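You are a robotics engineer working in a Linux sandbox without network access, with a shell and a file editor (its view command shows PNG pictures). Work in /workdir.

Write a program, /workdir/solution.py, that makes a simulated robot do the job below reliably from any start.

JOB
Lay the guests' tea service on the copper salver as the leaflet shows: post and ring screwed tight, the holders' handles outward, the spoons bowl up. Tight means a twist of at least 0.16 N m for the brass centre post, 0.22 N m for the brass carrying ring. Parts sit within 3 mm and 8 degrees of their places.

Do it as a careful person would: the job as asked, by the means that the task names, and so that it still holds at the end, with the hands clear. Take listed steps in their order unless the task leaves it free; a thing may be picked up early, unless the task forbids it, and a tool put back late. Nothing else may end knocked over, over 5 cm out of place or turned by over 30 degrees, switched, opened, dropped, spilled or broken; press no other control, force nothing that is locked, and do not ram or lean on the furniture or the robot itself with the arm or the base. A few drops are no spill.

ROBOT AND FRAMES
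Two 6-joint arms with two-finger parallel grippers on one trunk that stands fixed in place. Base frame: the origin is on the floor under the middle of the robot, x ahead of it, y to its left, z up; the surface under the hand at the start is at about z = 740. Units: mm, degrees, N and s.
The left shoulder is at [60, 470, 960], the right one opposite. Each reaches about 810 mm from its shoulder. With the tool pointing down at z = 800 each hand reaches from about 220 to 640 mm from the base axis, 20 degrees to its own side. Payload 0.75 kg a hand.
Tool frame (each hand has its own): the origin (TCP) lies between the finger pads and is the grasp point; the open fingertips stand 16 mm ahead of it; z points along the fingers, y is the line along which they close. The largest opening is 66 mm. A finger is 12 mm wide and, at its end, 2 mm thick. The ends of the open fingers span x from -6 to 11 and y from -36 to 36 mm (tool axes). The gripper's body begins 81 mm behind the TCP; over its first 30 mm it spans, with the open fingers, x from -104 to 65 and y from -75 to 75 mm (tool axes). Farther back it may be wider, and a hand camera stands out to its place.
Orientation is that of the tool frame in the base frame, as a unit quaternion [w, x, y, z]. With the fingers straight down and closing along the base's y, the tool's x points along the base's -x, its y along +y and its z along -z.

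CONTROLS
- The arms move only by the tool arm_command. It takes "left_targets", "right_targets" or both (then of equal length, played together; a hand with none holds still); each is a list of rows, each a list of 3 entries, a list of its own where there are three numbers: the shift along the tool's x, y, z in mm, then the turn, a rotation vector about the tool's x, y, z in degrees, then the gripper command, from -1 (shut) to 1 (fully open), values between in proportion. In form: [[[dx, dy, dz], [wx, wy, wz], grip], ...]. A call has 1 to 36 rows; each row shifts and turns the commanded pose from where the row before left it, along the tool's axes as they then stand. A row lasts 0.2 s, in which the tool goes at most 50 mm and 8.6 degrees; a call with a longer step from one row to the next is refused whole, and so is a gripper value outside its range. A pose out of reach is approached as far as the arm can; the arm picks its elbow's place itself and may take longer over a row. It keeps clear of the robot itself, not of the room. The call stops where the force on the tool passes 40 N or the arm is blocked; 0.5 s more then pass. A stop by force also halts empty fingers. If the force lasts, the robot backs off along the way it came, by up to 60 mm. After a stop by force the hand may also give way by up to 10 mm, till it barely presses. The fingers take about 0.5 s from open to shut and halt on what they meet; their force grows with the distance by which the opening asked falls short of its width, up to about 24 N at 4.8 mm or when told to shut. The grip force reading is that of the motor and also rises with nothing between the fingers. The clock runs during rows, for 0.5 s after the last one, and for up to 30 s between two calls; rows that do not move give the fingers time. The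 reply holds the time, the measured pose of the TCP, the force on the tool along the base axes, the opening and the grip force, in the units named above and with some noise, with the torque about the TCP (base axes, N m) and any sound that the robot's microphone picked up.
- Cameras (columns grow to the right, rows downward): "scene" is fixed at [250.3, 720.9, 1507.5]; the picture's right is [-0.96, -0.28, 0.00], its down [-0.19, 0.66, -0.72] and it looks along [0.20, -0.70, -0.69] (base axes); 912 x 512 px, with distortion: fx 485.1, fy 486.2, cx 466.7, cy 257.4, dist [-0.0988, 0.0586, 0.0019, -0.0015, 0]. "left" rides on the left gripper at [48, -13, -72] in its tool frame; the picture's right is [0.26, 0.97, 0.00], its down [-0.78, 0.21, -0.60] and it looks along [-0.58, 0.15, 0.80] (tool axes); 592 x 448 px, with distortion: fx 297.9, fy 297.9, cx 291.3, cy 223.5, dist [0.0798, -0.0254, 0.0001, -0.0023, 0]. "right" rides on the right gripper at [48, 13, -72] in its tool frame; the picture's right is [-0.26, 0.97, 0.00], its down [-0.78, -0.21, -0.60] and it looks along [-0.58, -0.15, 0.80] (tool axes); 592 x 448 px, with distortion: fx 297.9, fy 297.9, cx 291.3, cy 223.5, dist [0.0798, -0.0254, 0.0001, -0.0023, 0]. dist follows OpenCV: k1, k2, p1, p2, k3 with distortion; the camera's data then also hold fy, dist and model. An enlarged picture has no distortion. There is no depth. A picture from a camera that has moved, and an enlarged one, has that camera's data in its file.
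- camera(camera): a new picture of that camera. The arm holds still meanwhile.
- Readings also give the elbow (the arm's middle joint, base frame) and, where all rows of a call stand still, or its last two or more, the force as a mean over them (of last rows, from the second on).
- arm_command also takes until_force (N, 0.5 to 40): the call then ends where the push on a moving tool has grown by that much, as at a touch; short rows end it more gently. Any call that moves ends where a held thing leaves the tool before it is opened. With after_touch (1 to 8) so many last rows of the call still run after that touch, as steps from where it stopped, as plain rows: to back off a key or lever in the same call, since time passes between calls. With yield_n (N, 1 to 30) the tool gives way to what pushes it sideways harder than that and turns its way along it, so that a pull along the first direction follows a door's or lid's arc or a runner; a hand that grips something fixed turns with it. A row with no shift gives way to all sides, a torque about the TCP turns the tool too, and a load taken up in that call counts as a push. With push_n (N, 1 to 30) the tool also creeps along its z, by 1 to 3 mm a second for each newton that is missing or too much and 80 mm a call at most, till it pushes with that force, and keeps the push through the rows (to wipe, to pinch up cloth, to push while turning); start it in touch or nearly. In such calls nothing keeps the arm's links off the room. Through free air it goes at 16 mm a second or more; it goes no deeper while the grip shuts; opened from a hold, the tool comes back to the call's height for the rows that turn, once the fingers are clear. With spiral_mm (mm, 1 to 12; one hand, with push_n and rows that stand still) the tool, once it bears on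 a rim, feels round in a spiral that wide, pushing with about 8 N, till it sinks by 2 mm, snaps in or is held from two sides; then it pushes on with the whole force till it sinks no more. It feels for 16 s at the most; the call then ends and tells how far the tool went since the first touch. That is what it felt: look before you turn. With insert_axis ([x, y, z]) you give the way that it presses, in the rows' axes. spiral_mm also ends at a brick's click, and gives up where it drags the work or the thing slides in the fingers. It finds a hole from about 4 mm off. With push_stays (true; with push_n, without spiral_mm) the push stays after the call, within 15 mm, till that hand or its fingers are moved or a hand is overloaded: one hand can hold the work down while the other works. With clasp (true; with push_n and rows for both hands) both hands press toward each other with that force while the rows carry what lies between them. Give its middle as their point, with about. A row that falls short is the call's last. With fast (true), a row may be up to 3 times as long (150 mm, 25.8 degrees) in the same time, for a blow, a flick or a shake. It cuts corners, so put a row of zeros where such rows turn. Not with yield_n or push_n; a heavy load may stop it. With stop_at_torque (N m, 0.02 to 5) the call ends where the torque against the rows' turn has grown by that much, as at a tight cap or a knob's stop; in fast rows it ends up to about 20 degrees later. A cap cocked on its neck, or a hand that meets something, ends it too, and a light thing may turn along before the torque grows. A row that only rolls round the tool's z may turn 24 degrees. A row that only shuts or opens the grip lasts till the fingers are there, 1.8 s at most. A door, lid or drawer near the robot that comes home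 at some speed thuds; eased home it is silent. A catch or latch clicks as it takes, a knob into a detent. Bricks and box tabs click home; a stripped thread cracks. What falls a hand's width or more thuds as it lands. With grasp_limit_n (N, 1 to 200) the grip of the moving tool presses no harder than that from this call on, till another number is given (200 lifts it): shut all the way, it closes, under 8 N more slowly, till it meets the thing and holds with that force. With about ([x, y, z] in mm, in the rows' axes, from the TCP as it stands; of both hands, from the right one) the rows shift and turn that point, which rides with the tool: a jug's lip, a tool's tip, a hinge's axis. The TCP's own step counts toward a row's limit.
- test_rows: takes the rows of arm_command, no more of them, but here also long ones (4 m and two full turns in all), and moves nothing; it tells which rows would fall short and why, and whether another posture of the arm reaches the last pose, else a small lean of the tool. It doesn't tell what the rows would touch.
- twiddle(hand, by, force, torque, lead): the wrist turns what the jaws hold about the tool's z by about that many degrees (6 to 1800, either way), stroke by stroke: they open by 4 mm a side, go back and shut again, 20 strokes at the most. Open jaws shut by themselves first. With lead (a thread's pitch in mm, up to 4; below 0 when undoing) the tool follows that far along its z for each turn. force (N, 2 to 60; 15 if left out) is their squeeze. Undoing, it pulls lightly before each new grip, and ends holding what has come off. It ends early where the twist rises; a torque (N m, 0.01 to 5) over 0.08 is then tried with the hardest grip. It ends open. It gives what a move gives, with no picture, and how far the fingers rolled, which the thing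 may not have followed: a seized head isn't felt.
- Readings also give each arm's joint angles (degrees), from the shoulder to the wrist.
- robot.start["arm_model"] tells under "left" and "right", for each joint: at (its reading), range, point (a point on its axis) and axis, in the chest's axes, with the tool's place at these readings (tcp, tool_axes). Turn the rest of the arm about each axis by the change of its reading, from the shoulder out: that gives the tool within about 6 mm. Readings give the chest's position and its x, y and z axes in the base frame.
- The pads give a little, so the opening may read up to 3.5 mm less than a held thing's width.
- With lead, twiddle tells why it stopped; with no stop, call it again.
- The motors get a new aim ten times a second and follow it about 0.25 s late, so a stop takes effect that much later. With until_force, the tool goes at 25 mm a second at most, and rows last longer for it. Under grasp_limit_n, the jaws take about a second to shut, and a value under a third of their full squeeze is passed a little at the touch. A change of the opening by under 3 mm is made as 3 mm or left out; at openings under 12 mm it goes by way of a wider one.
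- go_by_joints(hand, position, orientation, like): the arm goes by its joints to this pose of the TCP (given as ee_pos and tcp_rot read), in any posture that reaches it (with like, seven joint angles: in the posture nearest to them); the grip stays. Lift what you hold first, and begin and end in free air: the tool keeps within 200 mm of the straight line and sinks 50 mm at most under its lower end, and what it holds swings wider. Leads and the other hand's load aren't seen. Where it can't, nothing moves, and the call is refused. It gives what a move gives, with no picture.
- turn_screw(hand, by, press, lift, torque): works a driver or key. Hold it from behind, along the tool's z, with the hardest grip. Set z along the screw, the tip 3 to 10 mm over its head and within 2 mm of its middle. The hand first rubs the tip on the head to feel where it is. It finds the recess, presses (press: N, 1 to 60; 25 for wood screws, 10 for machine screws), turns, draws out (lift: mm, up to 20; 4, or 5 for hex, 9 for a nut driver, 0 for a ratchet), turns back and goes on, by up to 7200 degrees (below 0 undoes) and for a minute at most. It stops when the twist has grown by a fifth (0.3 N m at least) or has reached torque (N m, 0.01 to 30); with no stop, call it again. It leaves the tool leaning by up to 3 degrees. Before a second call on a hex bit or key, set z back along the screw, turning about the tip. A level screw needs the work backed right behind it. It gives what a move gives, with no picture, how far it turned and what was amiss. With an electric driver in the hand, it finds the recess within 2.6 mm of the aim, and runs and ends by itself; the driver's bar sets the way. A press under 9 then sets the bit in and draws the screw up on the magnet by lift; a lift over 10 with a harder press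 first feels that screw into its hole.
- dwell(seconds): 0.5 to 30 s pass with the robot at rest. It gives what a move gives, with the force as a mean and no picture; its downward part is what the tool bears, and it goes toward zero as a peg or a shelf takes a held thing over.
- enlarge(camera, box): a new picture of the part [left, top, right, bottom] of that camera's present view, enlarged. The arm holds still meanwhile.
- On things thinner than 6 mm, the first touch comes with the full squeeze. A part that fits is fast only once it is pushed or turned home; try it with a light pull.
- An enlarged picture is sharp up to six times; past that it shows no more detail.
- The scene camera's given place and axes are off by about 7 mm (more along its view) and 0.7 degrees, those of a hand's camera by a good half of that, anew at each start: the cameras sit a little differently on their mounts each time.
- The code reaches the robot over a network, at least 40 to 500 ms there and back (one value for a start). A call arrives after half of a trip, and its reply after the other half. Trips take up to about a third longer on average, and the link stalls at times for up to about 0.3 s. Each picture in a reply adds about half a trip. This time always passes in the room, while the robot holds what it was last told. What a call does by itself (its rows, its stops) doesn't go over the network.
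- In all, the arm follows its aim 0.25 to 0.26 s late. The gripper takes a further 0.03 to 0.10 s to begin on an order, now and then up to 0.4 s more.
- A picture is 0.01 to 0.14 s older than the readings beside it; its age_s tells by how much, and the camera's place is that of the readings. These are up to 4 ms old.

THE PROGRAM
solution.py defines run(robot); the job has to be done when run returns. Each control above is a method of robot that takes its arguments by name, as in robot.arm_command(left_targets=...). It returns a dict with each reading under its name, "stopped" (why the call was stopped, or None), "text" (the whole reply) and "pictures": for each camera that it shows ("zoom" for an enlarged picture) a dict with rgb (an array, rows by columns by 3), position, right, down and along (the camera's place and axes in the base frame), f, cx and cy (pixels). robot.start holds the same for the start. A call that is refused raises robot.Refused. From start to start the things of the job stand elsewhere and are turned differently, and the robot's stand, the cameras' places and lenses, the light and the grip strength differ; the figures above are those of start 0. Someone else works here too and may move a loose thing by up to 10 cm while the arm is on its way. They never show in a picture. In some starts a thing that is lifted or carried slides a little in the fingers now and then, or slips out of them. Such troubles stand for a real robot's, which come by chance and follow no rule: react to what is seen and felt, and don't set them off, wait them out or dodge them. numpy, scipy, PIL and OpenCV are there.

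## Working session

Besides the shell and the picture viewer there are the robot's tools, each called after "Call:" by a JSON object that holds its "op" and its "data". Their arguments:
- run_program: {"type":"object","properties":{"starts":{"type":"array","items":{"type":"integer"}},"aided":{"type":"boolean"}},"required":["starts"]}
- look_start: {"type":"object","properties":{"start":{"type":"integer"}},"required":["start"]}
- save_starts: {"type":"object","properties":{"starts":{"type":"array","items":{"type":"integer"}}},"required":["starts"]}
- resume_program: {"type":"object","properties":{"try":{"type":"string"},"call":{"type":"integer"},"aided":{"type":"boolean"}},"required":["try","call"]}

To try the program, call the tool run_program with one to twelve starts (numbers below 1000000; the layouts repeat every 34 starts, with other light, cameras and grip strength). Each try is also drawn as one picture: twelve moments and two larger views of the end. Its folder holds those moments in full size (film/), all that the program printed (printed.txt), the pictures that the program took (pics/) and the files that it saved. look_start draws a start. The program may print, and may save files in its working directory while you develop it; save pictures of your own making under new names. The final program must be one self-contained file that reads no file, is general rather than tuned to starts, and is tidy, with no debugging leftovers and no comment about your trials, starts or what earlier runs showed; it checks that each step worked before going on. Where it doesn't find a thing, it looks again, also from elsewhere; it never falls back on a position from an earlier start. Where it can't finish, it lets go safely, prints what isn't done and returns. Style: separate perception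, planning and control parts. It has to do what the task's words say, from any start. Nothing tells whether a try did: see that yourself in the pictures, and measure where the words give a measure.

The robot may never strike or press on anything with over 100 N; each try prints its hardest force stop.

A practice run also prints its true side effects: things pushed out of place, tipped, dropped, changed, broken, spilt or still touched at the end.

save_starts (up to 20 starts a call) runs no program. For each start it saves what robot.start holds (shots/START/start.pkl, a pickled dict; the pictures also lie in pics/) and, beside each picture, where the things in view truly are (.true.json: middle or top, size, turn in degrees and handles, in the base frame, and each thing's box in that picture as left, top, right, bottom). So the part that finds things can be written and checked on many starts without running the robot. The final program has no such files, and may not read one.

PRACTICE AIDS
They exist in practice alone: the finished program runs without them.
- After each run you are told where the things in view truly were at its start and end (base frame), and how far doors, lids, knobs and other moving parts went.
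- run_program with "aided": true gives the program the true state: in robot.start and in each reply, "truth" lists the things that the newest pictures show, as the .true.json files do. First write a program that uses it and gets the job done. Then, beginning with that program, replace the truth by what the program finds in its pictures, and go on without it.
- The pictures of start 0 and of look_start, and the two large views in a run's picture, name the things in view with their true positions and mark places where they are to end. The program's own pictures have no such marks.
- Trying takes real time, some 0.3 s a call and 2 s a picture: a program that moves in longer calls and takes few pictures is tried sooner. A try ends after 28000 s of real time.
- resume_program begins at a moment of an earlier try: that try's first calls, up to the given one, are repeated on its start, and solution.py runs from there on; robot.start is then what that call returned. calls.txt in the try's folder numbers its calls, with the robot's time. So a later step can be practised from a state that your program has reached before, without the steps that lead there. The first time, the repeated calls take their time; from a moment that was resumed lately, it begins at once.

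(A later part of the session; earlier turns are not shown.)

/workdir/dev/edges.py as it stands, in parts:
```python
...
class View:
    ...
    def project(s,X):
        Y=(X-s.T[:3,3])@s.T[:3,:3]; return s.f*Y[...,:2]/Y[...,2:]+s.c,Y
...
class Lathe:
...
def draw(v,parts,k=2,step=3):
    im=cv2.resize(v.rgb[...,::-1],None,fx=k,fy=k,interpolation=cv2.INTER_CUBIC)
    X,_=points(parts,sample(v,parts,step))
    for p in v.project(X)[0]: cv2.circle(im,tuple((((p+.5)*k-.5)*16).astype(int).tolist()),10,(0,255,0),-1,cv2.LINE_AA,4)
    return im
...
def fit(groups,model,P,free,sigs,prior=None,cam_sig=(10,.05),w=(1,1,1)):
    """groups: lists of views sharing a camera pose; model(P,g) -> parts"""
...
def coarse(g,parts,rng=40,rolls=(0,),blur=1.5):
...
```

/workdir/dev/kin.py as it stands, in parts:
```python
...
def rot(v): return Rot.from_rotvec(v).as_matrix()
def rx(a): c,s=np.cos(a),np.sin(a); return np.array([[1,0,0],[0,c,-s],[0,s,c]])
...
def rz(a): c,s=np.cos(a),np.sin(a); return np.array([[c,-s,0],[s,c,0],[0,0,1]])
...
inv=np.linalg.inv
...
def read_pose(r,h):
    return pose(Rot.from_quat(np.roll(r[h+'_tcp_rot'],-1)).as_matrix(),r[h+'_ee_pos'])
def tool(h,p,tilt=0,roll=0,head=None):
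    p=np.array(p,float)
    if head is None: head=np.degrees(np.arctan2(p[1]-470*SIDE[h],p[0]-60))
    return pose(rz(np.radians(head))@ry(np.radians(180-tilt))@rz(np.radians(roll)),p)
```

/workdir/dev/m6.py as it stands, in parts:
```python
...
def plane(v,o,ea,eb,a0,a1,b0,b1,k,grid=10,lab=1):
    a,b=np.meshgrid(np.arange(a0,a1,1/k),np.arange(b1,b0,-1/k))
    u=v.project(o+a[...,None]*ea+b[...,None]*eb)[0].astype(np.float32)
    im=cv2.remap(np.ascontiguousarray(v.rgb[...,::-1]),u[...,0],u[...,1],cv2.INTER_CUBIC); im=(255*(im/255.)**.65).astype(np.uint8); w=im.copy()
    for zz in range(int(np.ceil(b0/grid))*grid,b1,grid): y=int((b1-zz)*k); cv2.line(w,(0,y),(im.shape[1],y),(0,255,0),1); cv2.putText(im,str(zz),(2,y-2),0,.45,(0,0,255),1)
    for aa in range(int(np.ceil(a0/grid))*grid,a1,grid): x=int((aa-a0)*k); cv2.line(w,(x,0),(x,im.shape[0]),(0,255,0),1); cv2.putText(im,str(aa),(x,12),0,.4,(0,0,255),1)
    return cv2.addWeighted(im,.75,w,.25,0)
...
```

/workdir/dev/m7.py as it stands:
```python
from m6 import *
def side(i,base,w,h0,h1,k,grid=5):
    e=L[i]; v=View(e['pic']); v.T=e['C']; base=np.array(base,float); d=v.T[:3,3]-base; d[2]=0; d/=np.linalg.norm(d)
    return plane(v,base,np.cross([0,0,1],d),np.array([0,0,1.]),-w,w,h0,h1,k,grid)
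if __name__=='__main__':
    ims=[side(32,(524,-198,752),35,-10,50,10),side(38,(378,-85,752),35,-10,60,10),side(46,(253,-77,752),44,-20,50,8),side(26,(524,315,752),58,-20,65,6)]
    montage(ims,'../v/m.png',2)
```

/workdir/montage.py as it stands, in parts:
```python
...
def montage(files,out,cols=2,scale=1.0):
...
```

View /workdir/v/m.png

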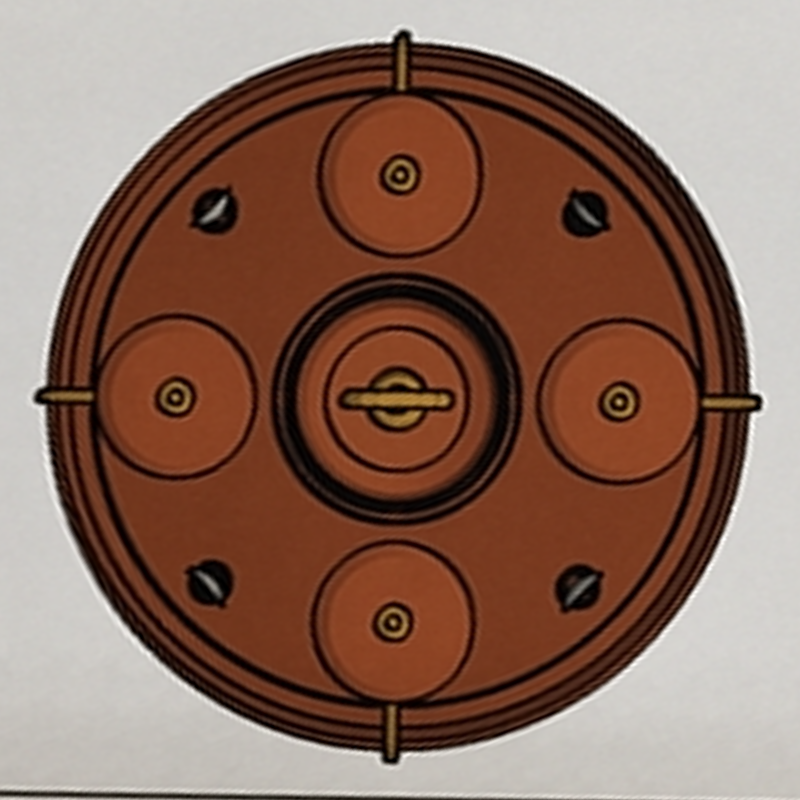

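```bash
mkdir -p /workdir/src; cd /workdir
cd dev; python3 - <<'E'
from d1 import *
np.set_printoptions(suppress=True,linewidth=200,precision=4)
for h in SIDE:
    A=[]
    for s in range(40):
        st=pickle.load(open(f'../shots/{s}/start.pkl','rb'))
        p=st['pictures'][h]; T=inv(read_pose(st,h))@pose(np.c_[p['right'],p['down'],p['along']],p['position']); A.append(np.r_[T[:3,3],Rot.from_matrix(T[:3,:3]).as_euler('ZXZ',degrees=True)])
    print(np.mean(A,0),np.std(A,0))
print(st['arm_model']['left'])
E
cat > ../src/a_geometry.py <<'E'
"""Lays the tea service on the copper salver, in the order of the leaflet.

The parts of the program: geometry, the models of the things, perception (edge fitting in the hand cameras, which
also calibrates the arms), planning (grasps, set-downs and paths), control (the soft arms) and the job itself.
Lengths are in mm and angles in radians; a pose is a 4 x 4 matrix in the robot's base frame.
"""
import itertools

import cv2
import numpy as np
from scipy import ndimage
from scipy.spatial import ConvexHull
from scipy.spatial.transform import Rotation

# ======================================================================================================================
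# Geometry
# ======================================================================================================================

DEG = np.pi / 180
X, Y, Z = 0, 1, 2
UP = np.array([0.0, 0.0, 1.0])


def turn(axis, angle):
    """Pose(s) turned about one of the coordinate axes."""
    angle = np.asarray(angle, float)
    i, j = (axis + 1) % 3, (axis + 2) % 3
    pose = np.zeros(angle.shape + (4, 4))
    pose[..., axis, axis] = pose[..., 3, 3] = 1
    pose[..., i, i] = pose[..., j, j] = np.cos(angle)
    pose[..., j, i] = np.sin(angle)
    pose[..., i, j] = -np.sin(angle)
    return pose


def shift(x=0.0, y=0.0, z=0.0):
    """Pose(s) shifted along the coordinate axes."""
    offset = np.stack(np.broadcast_arrays(x, y, z), -1)
    pose = np.tile(np.eye(4), offset.shape[:-1] + (1, 1))
    pose[..., :3, 3] = offset
    return pose


def to_pose(step):
    """Pose(s) from a shift and a rotation vector, six numbers each."""
    step = np.asarray(step, float)
    pose = shift(step[..., 0], step[..., 1], step[..., 2])
    pose[..., :3, :3] = Rotation.from_rotvec(step[..., 3:].reshape(-1, 3)).as_matrix().reshape(step.shape[:-1] + (3, 3))
    return pose


def to_step(pose):
    """The inverse of to_pose."""
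    spin = Rotation.from_matrix(pose[..., :3, :3].reshape(-1, 3, 3)).as_rotvec().reshape(pose.shape[:-2] + (3,))
    return np.concatenate([pose[..., :3, 3], spin], -1)


def inverse(pose):
    back = np.zeros_like(pose)
    back[..., :3, :3] = np.swapaxes(pose[..., :3, :3], -1, -2)
    back[..., :3, 3:] = -back[..., :3, :3] @ pose[..., :3, 3:]
    back[..., 3, 3] = 1
    return back


def carry(pose, points):
    """One point, or rows of points, moved by the pose(s)."""
    points = np.asarray(points)
    if points.ndim == 1:
        return pose[..., :3, :3] @ points + pose[..., :3, 3]
    return points @ np.swapaxes(pose[..., :3, :3], -1, -2) + pose[..., None, :3, 3]


def turned_about(point, spin):
    """The motion(s) that turn by a rotation vector about a point."""
    motion = to_pose(np.concatenate([np.zeros_like(spin), spin], -1))
    motion[..., :3, 3] = point - (motion[..., :3, :3] @ np.asarray(point, float)[..., None])[..., 0]
    return motion


def norm(vectors):
    return np.sqrt(np.sum(np.square(vectors), -1))


def unit(vectors):
    return vectors / (norm(vectors)[..., None] + 1e-12)


def wrap(angle, period=2 * np.pi):
    return (angle + period / 2) % period - period / 2


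def tilt_of(pose):
    return np.arccos(np.clip(pose[..., 2, 2], -1, 1))


def yaw_of(pose):
    return np.arctan2(pose[..., 1, 0], pose[..., 0, 0])


def grid(*ranges):
    """All combinations of the values, as one flat array for each range."""
    return [axis.ravel() for axis in np.meshgrid(*ranges, indexing="ij")]


def circle(count):
    return np.arange(count) * 2 * np.pi / count


# The arm: waist, shoulder, elbow, forearm roll, wrist pitch, wrist roll.
SIDE = {"left": 1, "right": -1}
SHOULDER = {hand: np.array([60.0, 470.0 * side, 960.0]) for hand, side in SIDE.items()}
ELBOW_OFFSET, UPPER_ARM, FOREARM, HAND_LENGTH = 59.55, 300.0, 300.0, 199.7
UPPER_SPAN, UPPER_CRANK = np.hypot(ELBOW_OFFSET, UPPER_ARM), np.arctan2(ELBOW_OFFSET, UPPER_ARM)
FULL_OPENING, FINGERTIP = 66.0, 16.0
CAMERA_MOUNT = {
    "left": shift(48.25, -12.9, -72.0) @ turn(Z, -104.85 * DEG) @ turn(X, 36.6 * DEG) @ turn(Z, np.pi),
    "right": shift(48.4, 13.0, -72.65) @ turn(Z, -75.15 * DEG) @ turn(X, 36.6 * DEG) @ turn(Z, np.pi),
}


def joint_frames(hand, q):
    """The frames of the six joints and that of the tool."""
    waist = shift(*SHOULDER[hand]) @ turn(Z, q[..., 0])
    shoulder = waist @ turn(Y, q[..., 1])
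    elbow = shoulder @ shift(ELBOW_OFFSET, 0, UPPER_ARM) @ turn(Y, q[..., 2])
    forearm = elbow @ shift(z=FOREARM) @ turn(Z, q[..., 3])
    wrist = forearm @ turn(Y, q[..., 4])
    roll = wrist @ turn(Z, q[..., 5])
    return waist, shoulder, elbow, forearm, wrist, roll, roll @ shift(z=HAND_LENGTH)


def tool_pose(hand, q):
    return joint_frames(hand, q)[-1]


def joint_axes(frames):
    """A point on each joint's axis, and the direction of that axis."""
    points = np.stack([frame[..., :3, 3] for frame in frames[:6]], -2)
    return points, np.stack([frame[..., :3, axis] for frame, axis in zip(frames, (Z, Y, Y, Z, Y, Z))], -2)


def jacobian(hand, q, point):
    """How a point that rides with the tool shifts, and how the tool turns, for each joint's motion."""
    points, axes = joint_axes(joint_frames(hand, q))
    return np.vstack([np.cross(axes, point - points).T, axes.T])


def weight_torques(hand, q):
    """The torque (N m) that the arm's own weight puts on each joint."""
    frames = joint_frames(hand, q)
    points, axes = joint_axes(frames)
    loads = ((0.8, points[..., 1:3, :].mean(-2), 2), (0.8, points[..., 2:4, :].mean(-2), 3),
             (0.9, carry(frames[-1], [-12.0, 0.0, -110.0]), 6))
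    torques = np.zeros(q.shape)
    for mass, centre, joints in loads:
        levers = np.cross(centre[..., None, :] - points, -9.81e-3 * mass * UP)
        torques[..., :joints] += np.sum(levers * axes, -1)[..., :joints]
    return torques


def wrist_of(pose):
    return pose[..., :3, 3] - HAND_LENGTH * pose[..., :3, 2]


def joints_for(hand, pose):
    """The joint angles for the tool pose(s), elbow up; NaN where the arm is too short."""
    reach = wrist_of(pose) - SHOULDER[hand]
    cosine = (np.sum(reach ** 2, -1) - UPPER_SPAN ** 2 - FOREARM ** 2) / (2 * UPPER_SPAN * FOREARM)
    bend = np.arccos(np.where(np.abs(cosine) < 1, cosine, np.nan))
    waist = np.arctan2(reach[..., 1], reach[..., 0])
    shoulder = (np.arctan2(norm(reach[..., :2]), reach[..., 2]) - UPPER_CRANK
                - np.arctan2(FOREARM * np.sin(bend), UPPER_SPAN + FOREARM * cosine))
    return with_wrist(waist, shoulder, bend + UPPER_CRANK, pose)


def with_wrist(waist, shoulder, elbow, pose):
    """All six joint angles, the last three chosen to give the tool the pose's orientation."""
    rest = turn(Y, -shoulder - elbow) @ turn(Z, -waist) @ pose
    return np.stack(np.broadcast_arrays(waist, shoulder, elbow, np.arctan2(rest[..., 1, 2], rest[..., 0, 2]),
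                                        tilt_of(rest), np.arctan2(rest[..., 2, 1], -rest[..., 2, 0])), -1)
E
cd ../src; python3 - <<'E'
exec(open('a_geometry.py').read())
np.set_printoptions(suppress=True,precision=4); print(CAMERA_MOUNT)
q=np.array([.3,.2,1.,.4,1.2,-2.]); print(joints_for('left',tool_pose('left',q)), weight_torques('left',q))
E
```

```text
[  48.2963  -12.7868  -72.0402 -104.8672   36.6193  -44.972 ] [  0.2777   0.3033   0.2108   0.118    0.0596 174.1796]
[ 48.2856  12.8327 -72.674  -75.1465  36.6102   8.9828] [  0.2638   0.2699   0.1455   0.1227   0.0625 179.68  ]
{'at': [56.58, 39.98, 0.0, 38.26, 0.08, 102.78, 56.24], 'range': [[-175.0, 175.0], [-104.0, 70.0], [0.0, 0.0], [2.0, 178.0], [-175.0, 175.0], [-105.0, 126.0], [-175.0, 175.0]], 'point': [[60.0, 470.0, -48.0], [60.0, 470.0, 0.0], [60.0, 470.0, 0.0], [191.3, 271.0, 191.6], [299.2, 107.6, 232.4], [353.1, 25.9, 252.8], [351.9, 27.4, 148.1]], 'axis': [[0.0, 0.0, -1.0], [0.8346, 0.5508, 0.0], [0.0, 0.0, 0.0], [0.8346, 0.5508, 0.0], [-0.5393, 0.8171, -0.2039], [0.8348, 0.5506, -0.0014], [0.0109, -0.014, 0.9998]], 'slides': [False, False, False, False, False, False, False], 'tcp': [351.0, 28.7, 53.1], 'tool_axes': [[-0.9999, 0.0052, 0.0102], [0.0054, 0.9999, 0.014], [-0.0101, 0.014, -0.9999]]}
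{'left': array([[  0.2563,  -0.776 ,  -0.5763,  48.25  ],
       [  0.9666,   0.2058,   0.1528, -12.9   ],
       [  0.    ,  -0.5962,   0.8028, -72.    ],
       [  0.    ,   0.    ,   0.    ,   1.    ]]), 'right': array([[ -0.2563,  -0.776 ,  -0.5763,  48.4   ],
       [  0.9666,  -0.2058,  -0.1528,  13.    ],
       [  0.    ,  -0.5962,   0.8028, -72.65  ],
       [  0.    ,   0.    ,   0.    ,   1.    ]])}
[ 0.3  0.2  1.   0.4  1.2 -2. ] [ 0.      6.4633  4.0332 -0.3564  0.4843 -0.0785]
```

```bash
cd /workdir; sed -i 's/shift(48.25, -12.9, -72.0) @ turn(Z, -104.85 \* DEG) @ turn(X, 36.6 \* DEG)/shift(48.3, -12.8, -72.05) @ turn(Z, -104.86 * DEG) @ turn(X, 36.61 * DEG)/; s/shift(48.4, 13.0, -72.65) @ turn(Z, -75.15 \* DEG) @ turn(X, 36.6 \* DEG)/shift(48.3, 12.8, -72.67) @ turn(Z, -75.14 * DEG) @ turn(X, 36.61 * DEG)/' src/a_geometry.py
cd dev; cat > p1.py <<'E'
import io,contextlib
with contextlib.redirect_stdout(io.StringIO()): from m6 import *
import edges
def V(i,hide=45):
    v=View(L[i]['pic']); v.T=L[i]['C'].copy(); v.T0=v.T.copy(); return v
def rod(a,b,r,T):
    a,b=np.array(a,float),np.array(b,float); d=b-a; n=np.linalg.norm(d); d/=n
    R=rot(np.array([0,np.arctan2(d[0],d[2]),0])); return Lathe([(r,0),(r,n)],T@pose(R,a))
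def O(P): return type('o',(),P)
def at(x,y,z=752,yaw=0): return pose(rz(np.radians(yaw)),[x,y,z])
def holder(P,T):
    g=O(P); p=[(28,0,g.h0),(g.hx1,0,g.h1),(g.hx,0,g.h2),(g.hx,0,g.h3),(g.hx1,0,g.h4),(28,0,g.h5)]
    return [Lathe([(0,0),(21,0),(21,g.zb),(g.R,g.zb),(g.R,g.H),(g.r1,g.H),(g.r2,g.H-g.ch),(g.r2,g.fl),(0,g.fl)],T)]+[rod(a,b,g.hr,T) for a,b in zip(p,p[1:])]
def lid(P,T):
    g=O(P); return [Lathe([(0,0),(g.rp,0),(g.rp,g.z1),(g.R,g.z1),(g.R,g.z2),(22,g.z3),(13,g.z4),(3.5,g.z5),(g.rk,g.z6),(g.rk,g.z7),(g.rt,37),(0,37)],T)]
def post(P,T):
    g=O(P); return [Lathe([(0,0),(g.r0,0),(g.r1,g.z1),(g.r2,g.z1),(g.rs,g.z2),(g.rs,g.z3),(g.rc,g.z3),(g.rc,g.z4),(g.rp,g.z4),(g.rp,g.z5-1),(g.rp-1,g.z5),(0,g.z5)],T)]
def ring(P,T):
    g=O(P); a=np.arange(14)*2*np.pi/12
    return [Lathe([(0,0),(g.r0,0),(g.r1,g.z1),(g.r2,g.z2),(0,g.z2)],T),Lathe(np.c_[g.R+g.r*np.cos(a),g.r*np.sin(a)],T@pose(rx(np.pi/2),[0,0,g.zc]),crease=40)]
def dish(P,T):
    g=O(P); return [Lathe([(0,0),(g.r0,0),(g.r1,g.z1),(38,g.H),(g.ri,g.H),(g.r1-1,g.z1+1),(g.rf,g.fl),(g.rt,g.fl),(g.rt,g.ht),(g.rh,g.ht),(g.rh,5)],T)]
def glass(P,T):
    g=O(P); return [Lathe([(0,0),(g.r0,0),(g.r1,g.z1),(g.r2,g.z2),(g.r3,g.z3),(g.r4,g.z4),(g.r5,g.z5),(g.R,86)],T),Lathe([(g.rb-1,g.zb),(g.rb,g.zb),(g.R,86),(g.R-1,86)],T)]
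def run(fn,P,views,Ts,free,rng=30,sigs=(10,8,6,5,4,3,3,2,2,1.5,1.5,1,1),prior={}):
    G=[[V(i)] for i in views]; mod=lambda P,i:sum([fn(P,T@pose(rz(P.get(f'yaw{k}',0)),[P.get(f'x{k}',0),P.get(f'y{k}',0),0])) for k,T in enumerate(Ts[i])],[])
    for i,g in enumerate(G): coarse(g,mod(P,i),rng)
    P,a,n=fit(G,mod,P,free,sigs,prior={**{k:2. for k in free},**prior},cam_sig=(3,.02))
    print(fn.__name__,{k:round(float(P[k]),2) for k in free},round(a,2),n)
    return [draw(g[0],mod(P,i),1,6) for i,g in enumerate(G)]
if __name__=='__main__':
  ims=[]
  P=dict(R=28,H=43,zb=4,r1=26.8,r2=25.3,ch=1.5,fl=6,hr=2.7,hx=49.3,hx1=44,h0=11,h1=12,h2=17,h3=31,h4=36,h5=36)
  ims+=run(holder,P,[24,26],[[at(266,315,yaw=90)],[at(524,315,yaw=90)]],[k for k in P if k not in('R','H')])
  P=dict(rp=24,z1=6,R=29,z2=7.5,z3=14.5,z4=19.5,z5=21,rk=6.4,z6=25,z7=33,rt=2.5)
  ims+=run(lid,P,[32,44],[[at(524,-198)],[at(524,-198)]],[k for k in P if k not in('R',)],50)
  P=dict(r0=14,r1=13,z1=12,r2=8,rs=6,z2=20,z3=68,rc=14,z4=82,rp=4,z5=124)
  ims+=run(post,P,[36,39,41],[[at(457,-85)]]*3,[k for k in P],30)
  P=dict(r0=11,r1=9,z1=12,r2=4.5,z2=16,R=17,r=3.3,zc=34,yaw0=0.)
  ims+=run(ring,P,[38,40],[[at(381,-85,yaw=90)]]*2,[k for k in P],70)
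  P=dict(r0=27,r1=34,z1=7,H=22,ri=37,rf=26,fl=2,rt=9,ht=34,rh=4.5)
  ims+=run(dish,P,[46],[[at(253,-77)]],[k for k in P],30)
  P=dict(r0=19,r1=23,z1=5,r2=24,z2=17,r3=20.5,z3=45,r4=21,z4=55,r5=25,z5=72,R=28.5,rb=27.7,zb=82)
  h0=Lathe.hides; Lathe.hides=lambda s,X,e:np.zeros(len(X),bool)
  ims+=run(glass,P,[28],[[at(524,435),at(438,435)]],[k for k in P if k!='R'],30)
  montage(ims,'../v/m.png',4)
E
python3 p1.py
```

```text
holder {'zb': 3.51, 'r1': 27.92, 'r2': 25.93, 'ch': 1.58, 'fl': 4.52, 'hr': 2.4, 'hx': 48.6, 'hx1': 42.41, 'h0': 8.85, 'h1': 13.07, 'h2': 17.11, 'h3': 30.92, 'h4': 34.94, 'h5': 35.15} 0.57 732
lid {'rp': 24.05, 'z1': 5.83, 'z2': 7.34, 'z3': 14.22, 'z4': 18.51, 'z5': 20.98, 'rk': 6.39, 'z6': 24.85, 'z7': 32.86, 'rt': 2.15} 0.76 379
post {'r0': 13.36, 'r1': 12.76, 'z1': 11.53, 'r2': 7.59, 'rs': 5.57, 'z2': 18.66, 'z3': 65.05, 'rc': 13.53, 'z4': 80.4, 'rp': 3.21, 'z5': 123.3} 0.64 383
ring {'r0': 10.84, 'r1': 8.92, 'z1': 11.67, 'r2': 4.75, 'z2': 15.81, 'R': 16.66, 'r': 3.27, 'zc': 32.73, 'yaw0': 0.0} 0.67 452
dish {'r0': 25.94, 'r1': 33.62, 'z1': 6.56, 'H': 22.09, 'ri': 36.88, 'rf': 25.19, 'fl': 1.31, 'rt': 8.9, 'ht': 33.34, 'rh': 4.64} 0.63 442
glass {'r0': 17.5, 'r1': 22.35, 'z1': 6.01, 'r2': 24.42, 'z2': 17.18, 'r3': 20.51, 'z3': 45.59, 'r4': 21.05, 'z4': 55.65, 'r5': 24.79, 'z5': 71.66, 'rb': 27.39, 'zb': 81.44} 0.7 461
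```

View /workdir/v/m.png

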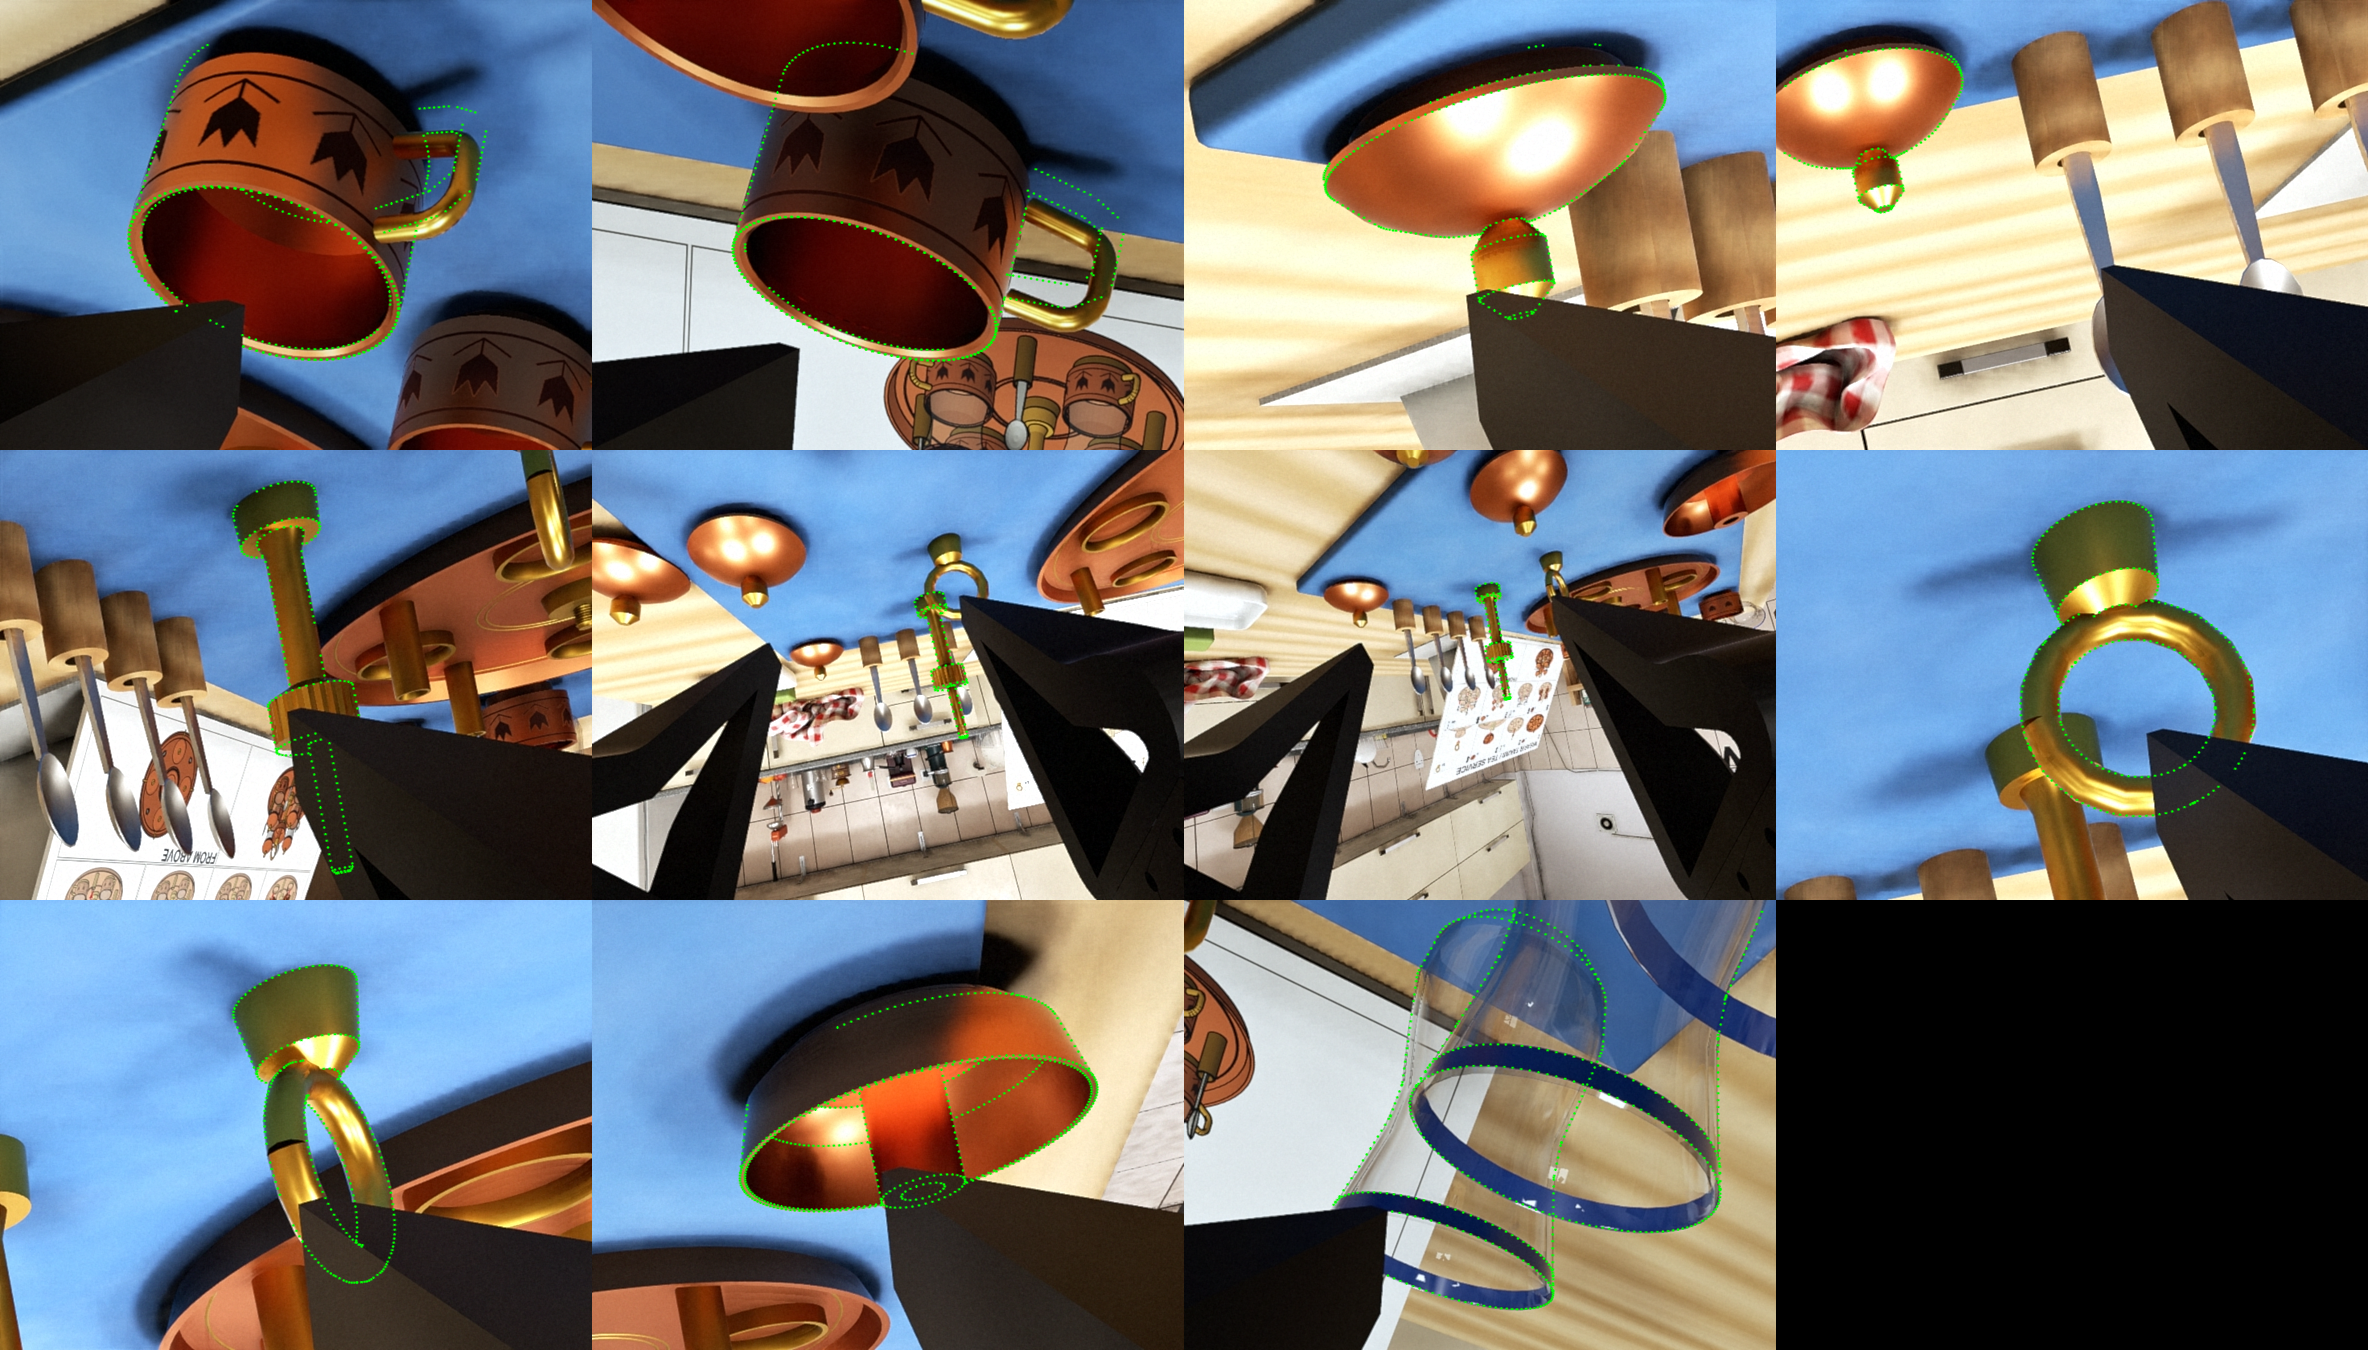

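```bash
cd /workdir/dev; cat > p2.py <<'E'
from p1 import *
from m7 import side
ims=[]
P=dict(R=28,H=43,zb=9,r1=26.8,r2=25.7,ch=1.5,fl=9,hr=2.6,hx=49.4,hx1=44,h0=14,h1=15,h2=20,h3=32,h4=37.5,h5=37.5)
ims+=run(holder,P,[24,26],[[at(266,315,yaw=90)],[at(524,315,yaw=90)]],[k for k in P if k not in('R','H')])
ims=[cv2.resize(i,None,fx=1.3,fy=1.3) for i in ims]
ims.append(side(36,(527,-141,752),40,-10,115,6)); ims.append(side(44,(527,-99,752),40,-10,115,6)); ims.append(side(42,(527,-141,752),40,-10,115,6))
L5=pickle.load(open('../runs/005_start16/log.pkl','rb')); _,Ts=pickle.load(open('m2.pkl','rb')); v=View(L5[6]['pic']); v.T=Ts[2]
ims.append(plane(v,np.array([527,170-177,752.]),np.array([0,1,0.]),np.array([0,0,1.]),-60,60,-10,115,6,5))
montage(ims,'../v/m.png',3)
E
python3 p2.py | tail -1
```

```text
holder {'zb': 8.55, 'r1': 27.92, 'r2': 25.92, 'ch': 1.59, 'fl': 8.24, 'hr': 2.36, 'hx': 48.58, 'hx1': 45.67, 'h0': 14.78, 'h1': 14.97, 'h2': 20.45, 'h3': 34.0, 'h4': 38.84, 'h5': 38.09} 0.59 745
```

View /workdir/v/m.png

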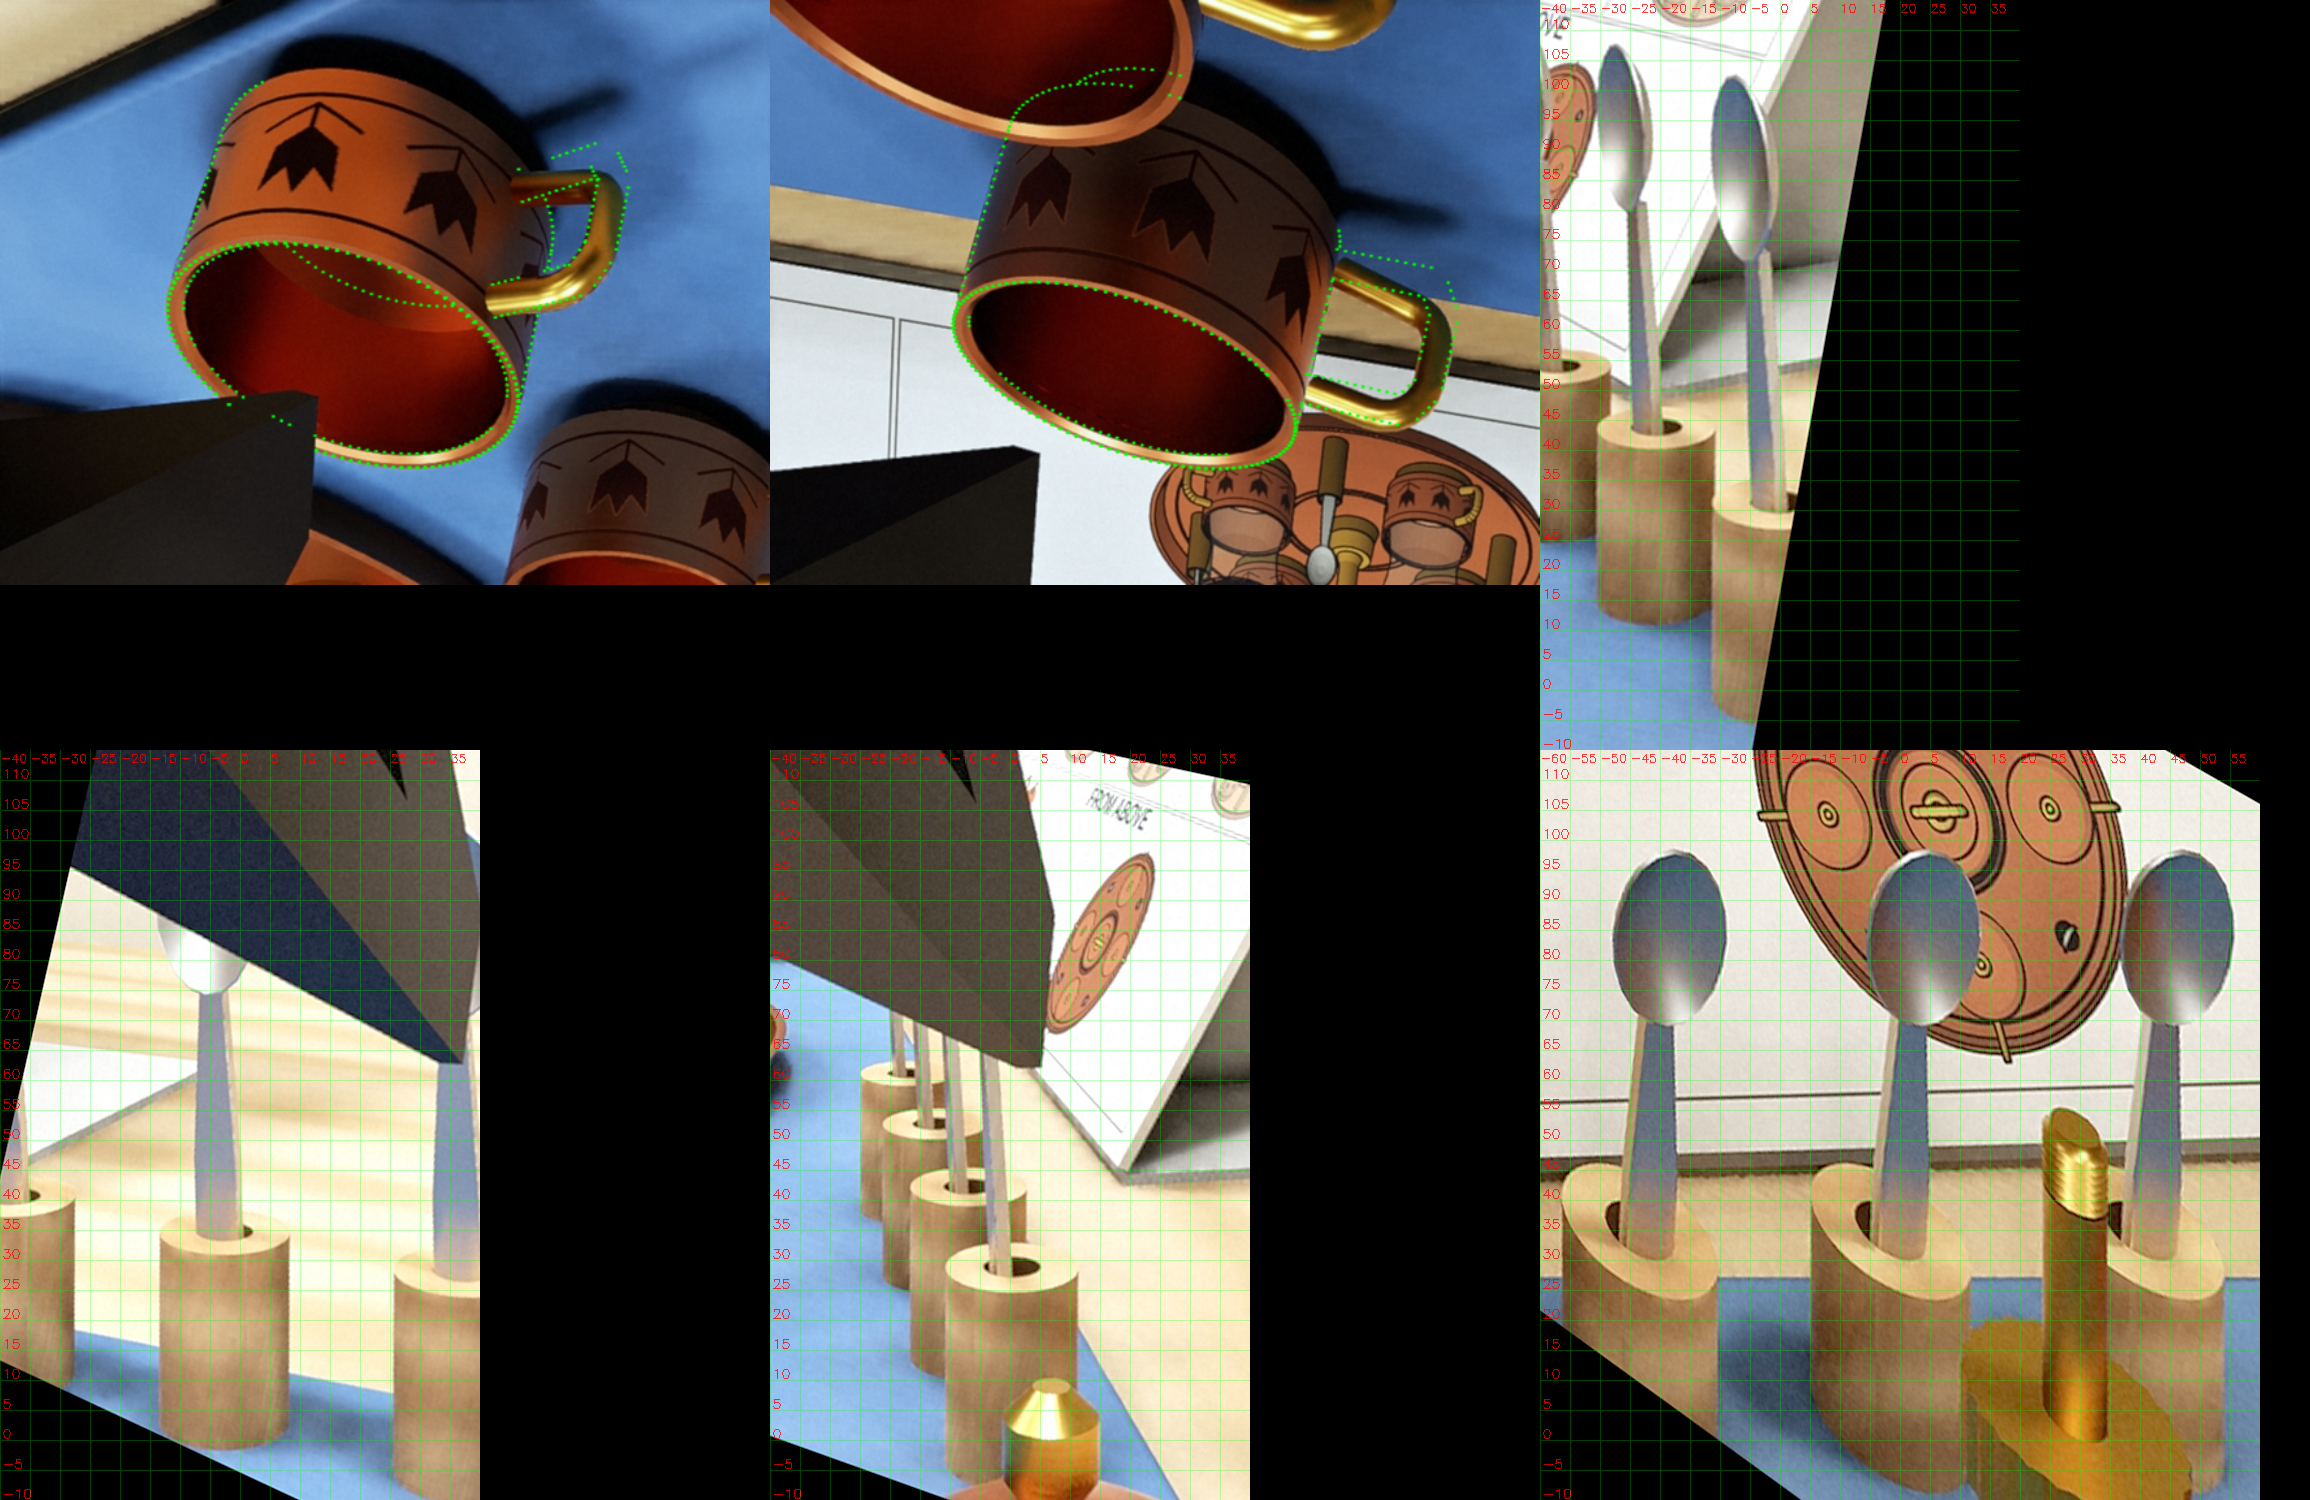

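```bash
cd /workdir/dev; cat > p3.py <<'E'
from p1 import *
import json
M=pickle.load(open('m4.pkl','rb')); Ls={s:pickle.load(open(f'../runs/005_start{s}/log.pkl','rb')) for s in (2,16)}; C={2:(385,120),16:(385,170)}
def views(h,off,maxd=330):
    G=[];Ts=[]
    for o in M:
        if o['s'] not in C or o['h']!=h: continue
        v=View(Ls[o['s']][o['i']]['pic']); v.T=o['T'].copy(); v.T0=v.T.copy(); p=np.r_[np.add(C[o['s']],off),752]
        u,Y=v.project(p+[0,0,30])
        if Y[2]>0 and np.linalg.norm(Y)<maxd and 40<u[0]<550 and 40<u[1]<410 and (u[1]<110 or 215<u[0]<365): G.append([v]); Ts.append(p)
    return G,Ts
def go(fn,P,free,h,offs,yaw,maxd=330,pr={}):
    G=[];Ts=[]
    for off in offs: a,b=views(h,off,maxd); G+=a; Ts+=b
    G,Ts=G[:24],Ts[:24]
    mod=lambda P,i:fn(P,at(Ts[i][0]+P['x'],Ts[i][1]+P['y'],yaw=yaw))
    P,a,n=fit(G,mod,P,free,[2,2,1.5,1.5,1,1,1],prior={**{k:2. for k in free},**pr},cam_sig=(.1,.0003))
    print(fn.__name__,len(G),{k:round(float(P[k]),2) for k in free},round(a,2),n); ims=[]
    for i in range(0,len(G),max(1,len(G)//5))[:5]:
        im=draw(G[i][0],mod(P,i),3,3); u=(G[i][0].project(Ts[i]+[0,0,45 if fn==post else 25])[0]*3).astype(int); ims.append(np.pad(im,((200,200),(200,200),(0,0)))[u[1]:u[1]+400,u[0]:u[0]+400])
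    return ims
def stand(P,T):
    g=O(P); return [Lathe([(0,0),(g.r,0),(g.r,g.h),(g.rh,g.h),(g.rh,5)],T)]
P=dict(R=28,H=42.5,zb=11,r1=26.8,r2=25.7,ch=1.,fl=13,hr=2.5,hx=49.4,hx1=44.5,h0=17.5,h1=18,h2=22,h3=34,h4=39,h5=39.5,x=0,y=0)
ims=go(holder,P,list(P),'left',[(-33,195),(53,195)],90)
P=dict(r0=14,r1=13,z1=12,r2=8,rs=6,z2=19,z3=66,rc=14,z4=82,rp=4,z5=124,x=0,y=0)
ims+=go(post,P,list(P),'right',[(72,-205)],0,420,dict(x=5,y=5))
P=dict(r=11,h=32,rh=5,x=0,y=0)
ims+=go(stand,P,list(P),'right',[(144.5,-177),(144.5,-135)],0,420)
montage(ims,'../v/m.png',5)
E
python3 p3.py
```

```text
holder 11 {'R': 28.12, 'H': 41.43, 'zb': 12.36, 'r1': 26.22, 'r2': 26.82, 'ch': 1.7, 'fl': 12.33, 'hr': 2.26, 'hx': 47.57, 'hx1': 44.1, 'h0': 16.35, 'h1': 18.2, 'h2': 22.23, 'h3': 33.94, 'h4': 39.75, 'h5': 38.95, 'x': 0.12, 'y': -0.2} 0.76 990
post 24 {'r0': 13.43, 'r1': 12.17, 'z1': 12.23, 'r2': 8.6, 'rs': 6.13, 'z2': 17.99, 'z3': 66.23, 'rc': 13.78, 'z4': 81.07, 'rp': 3.44, 'z5': 124.19, 'x': 0.05, 'y': 0.17} 0.28 2177
stand 9 {'r': 11.04, 'h': 31.84, 'rh': 4.37, 'x': 0.34, 'y': 0.3} 0.76 335
```

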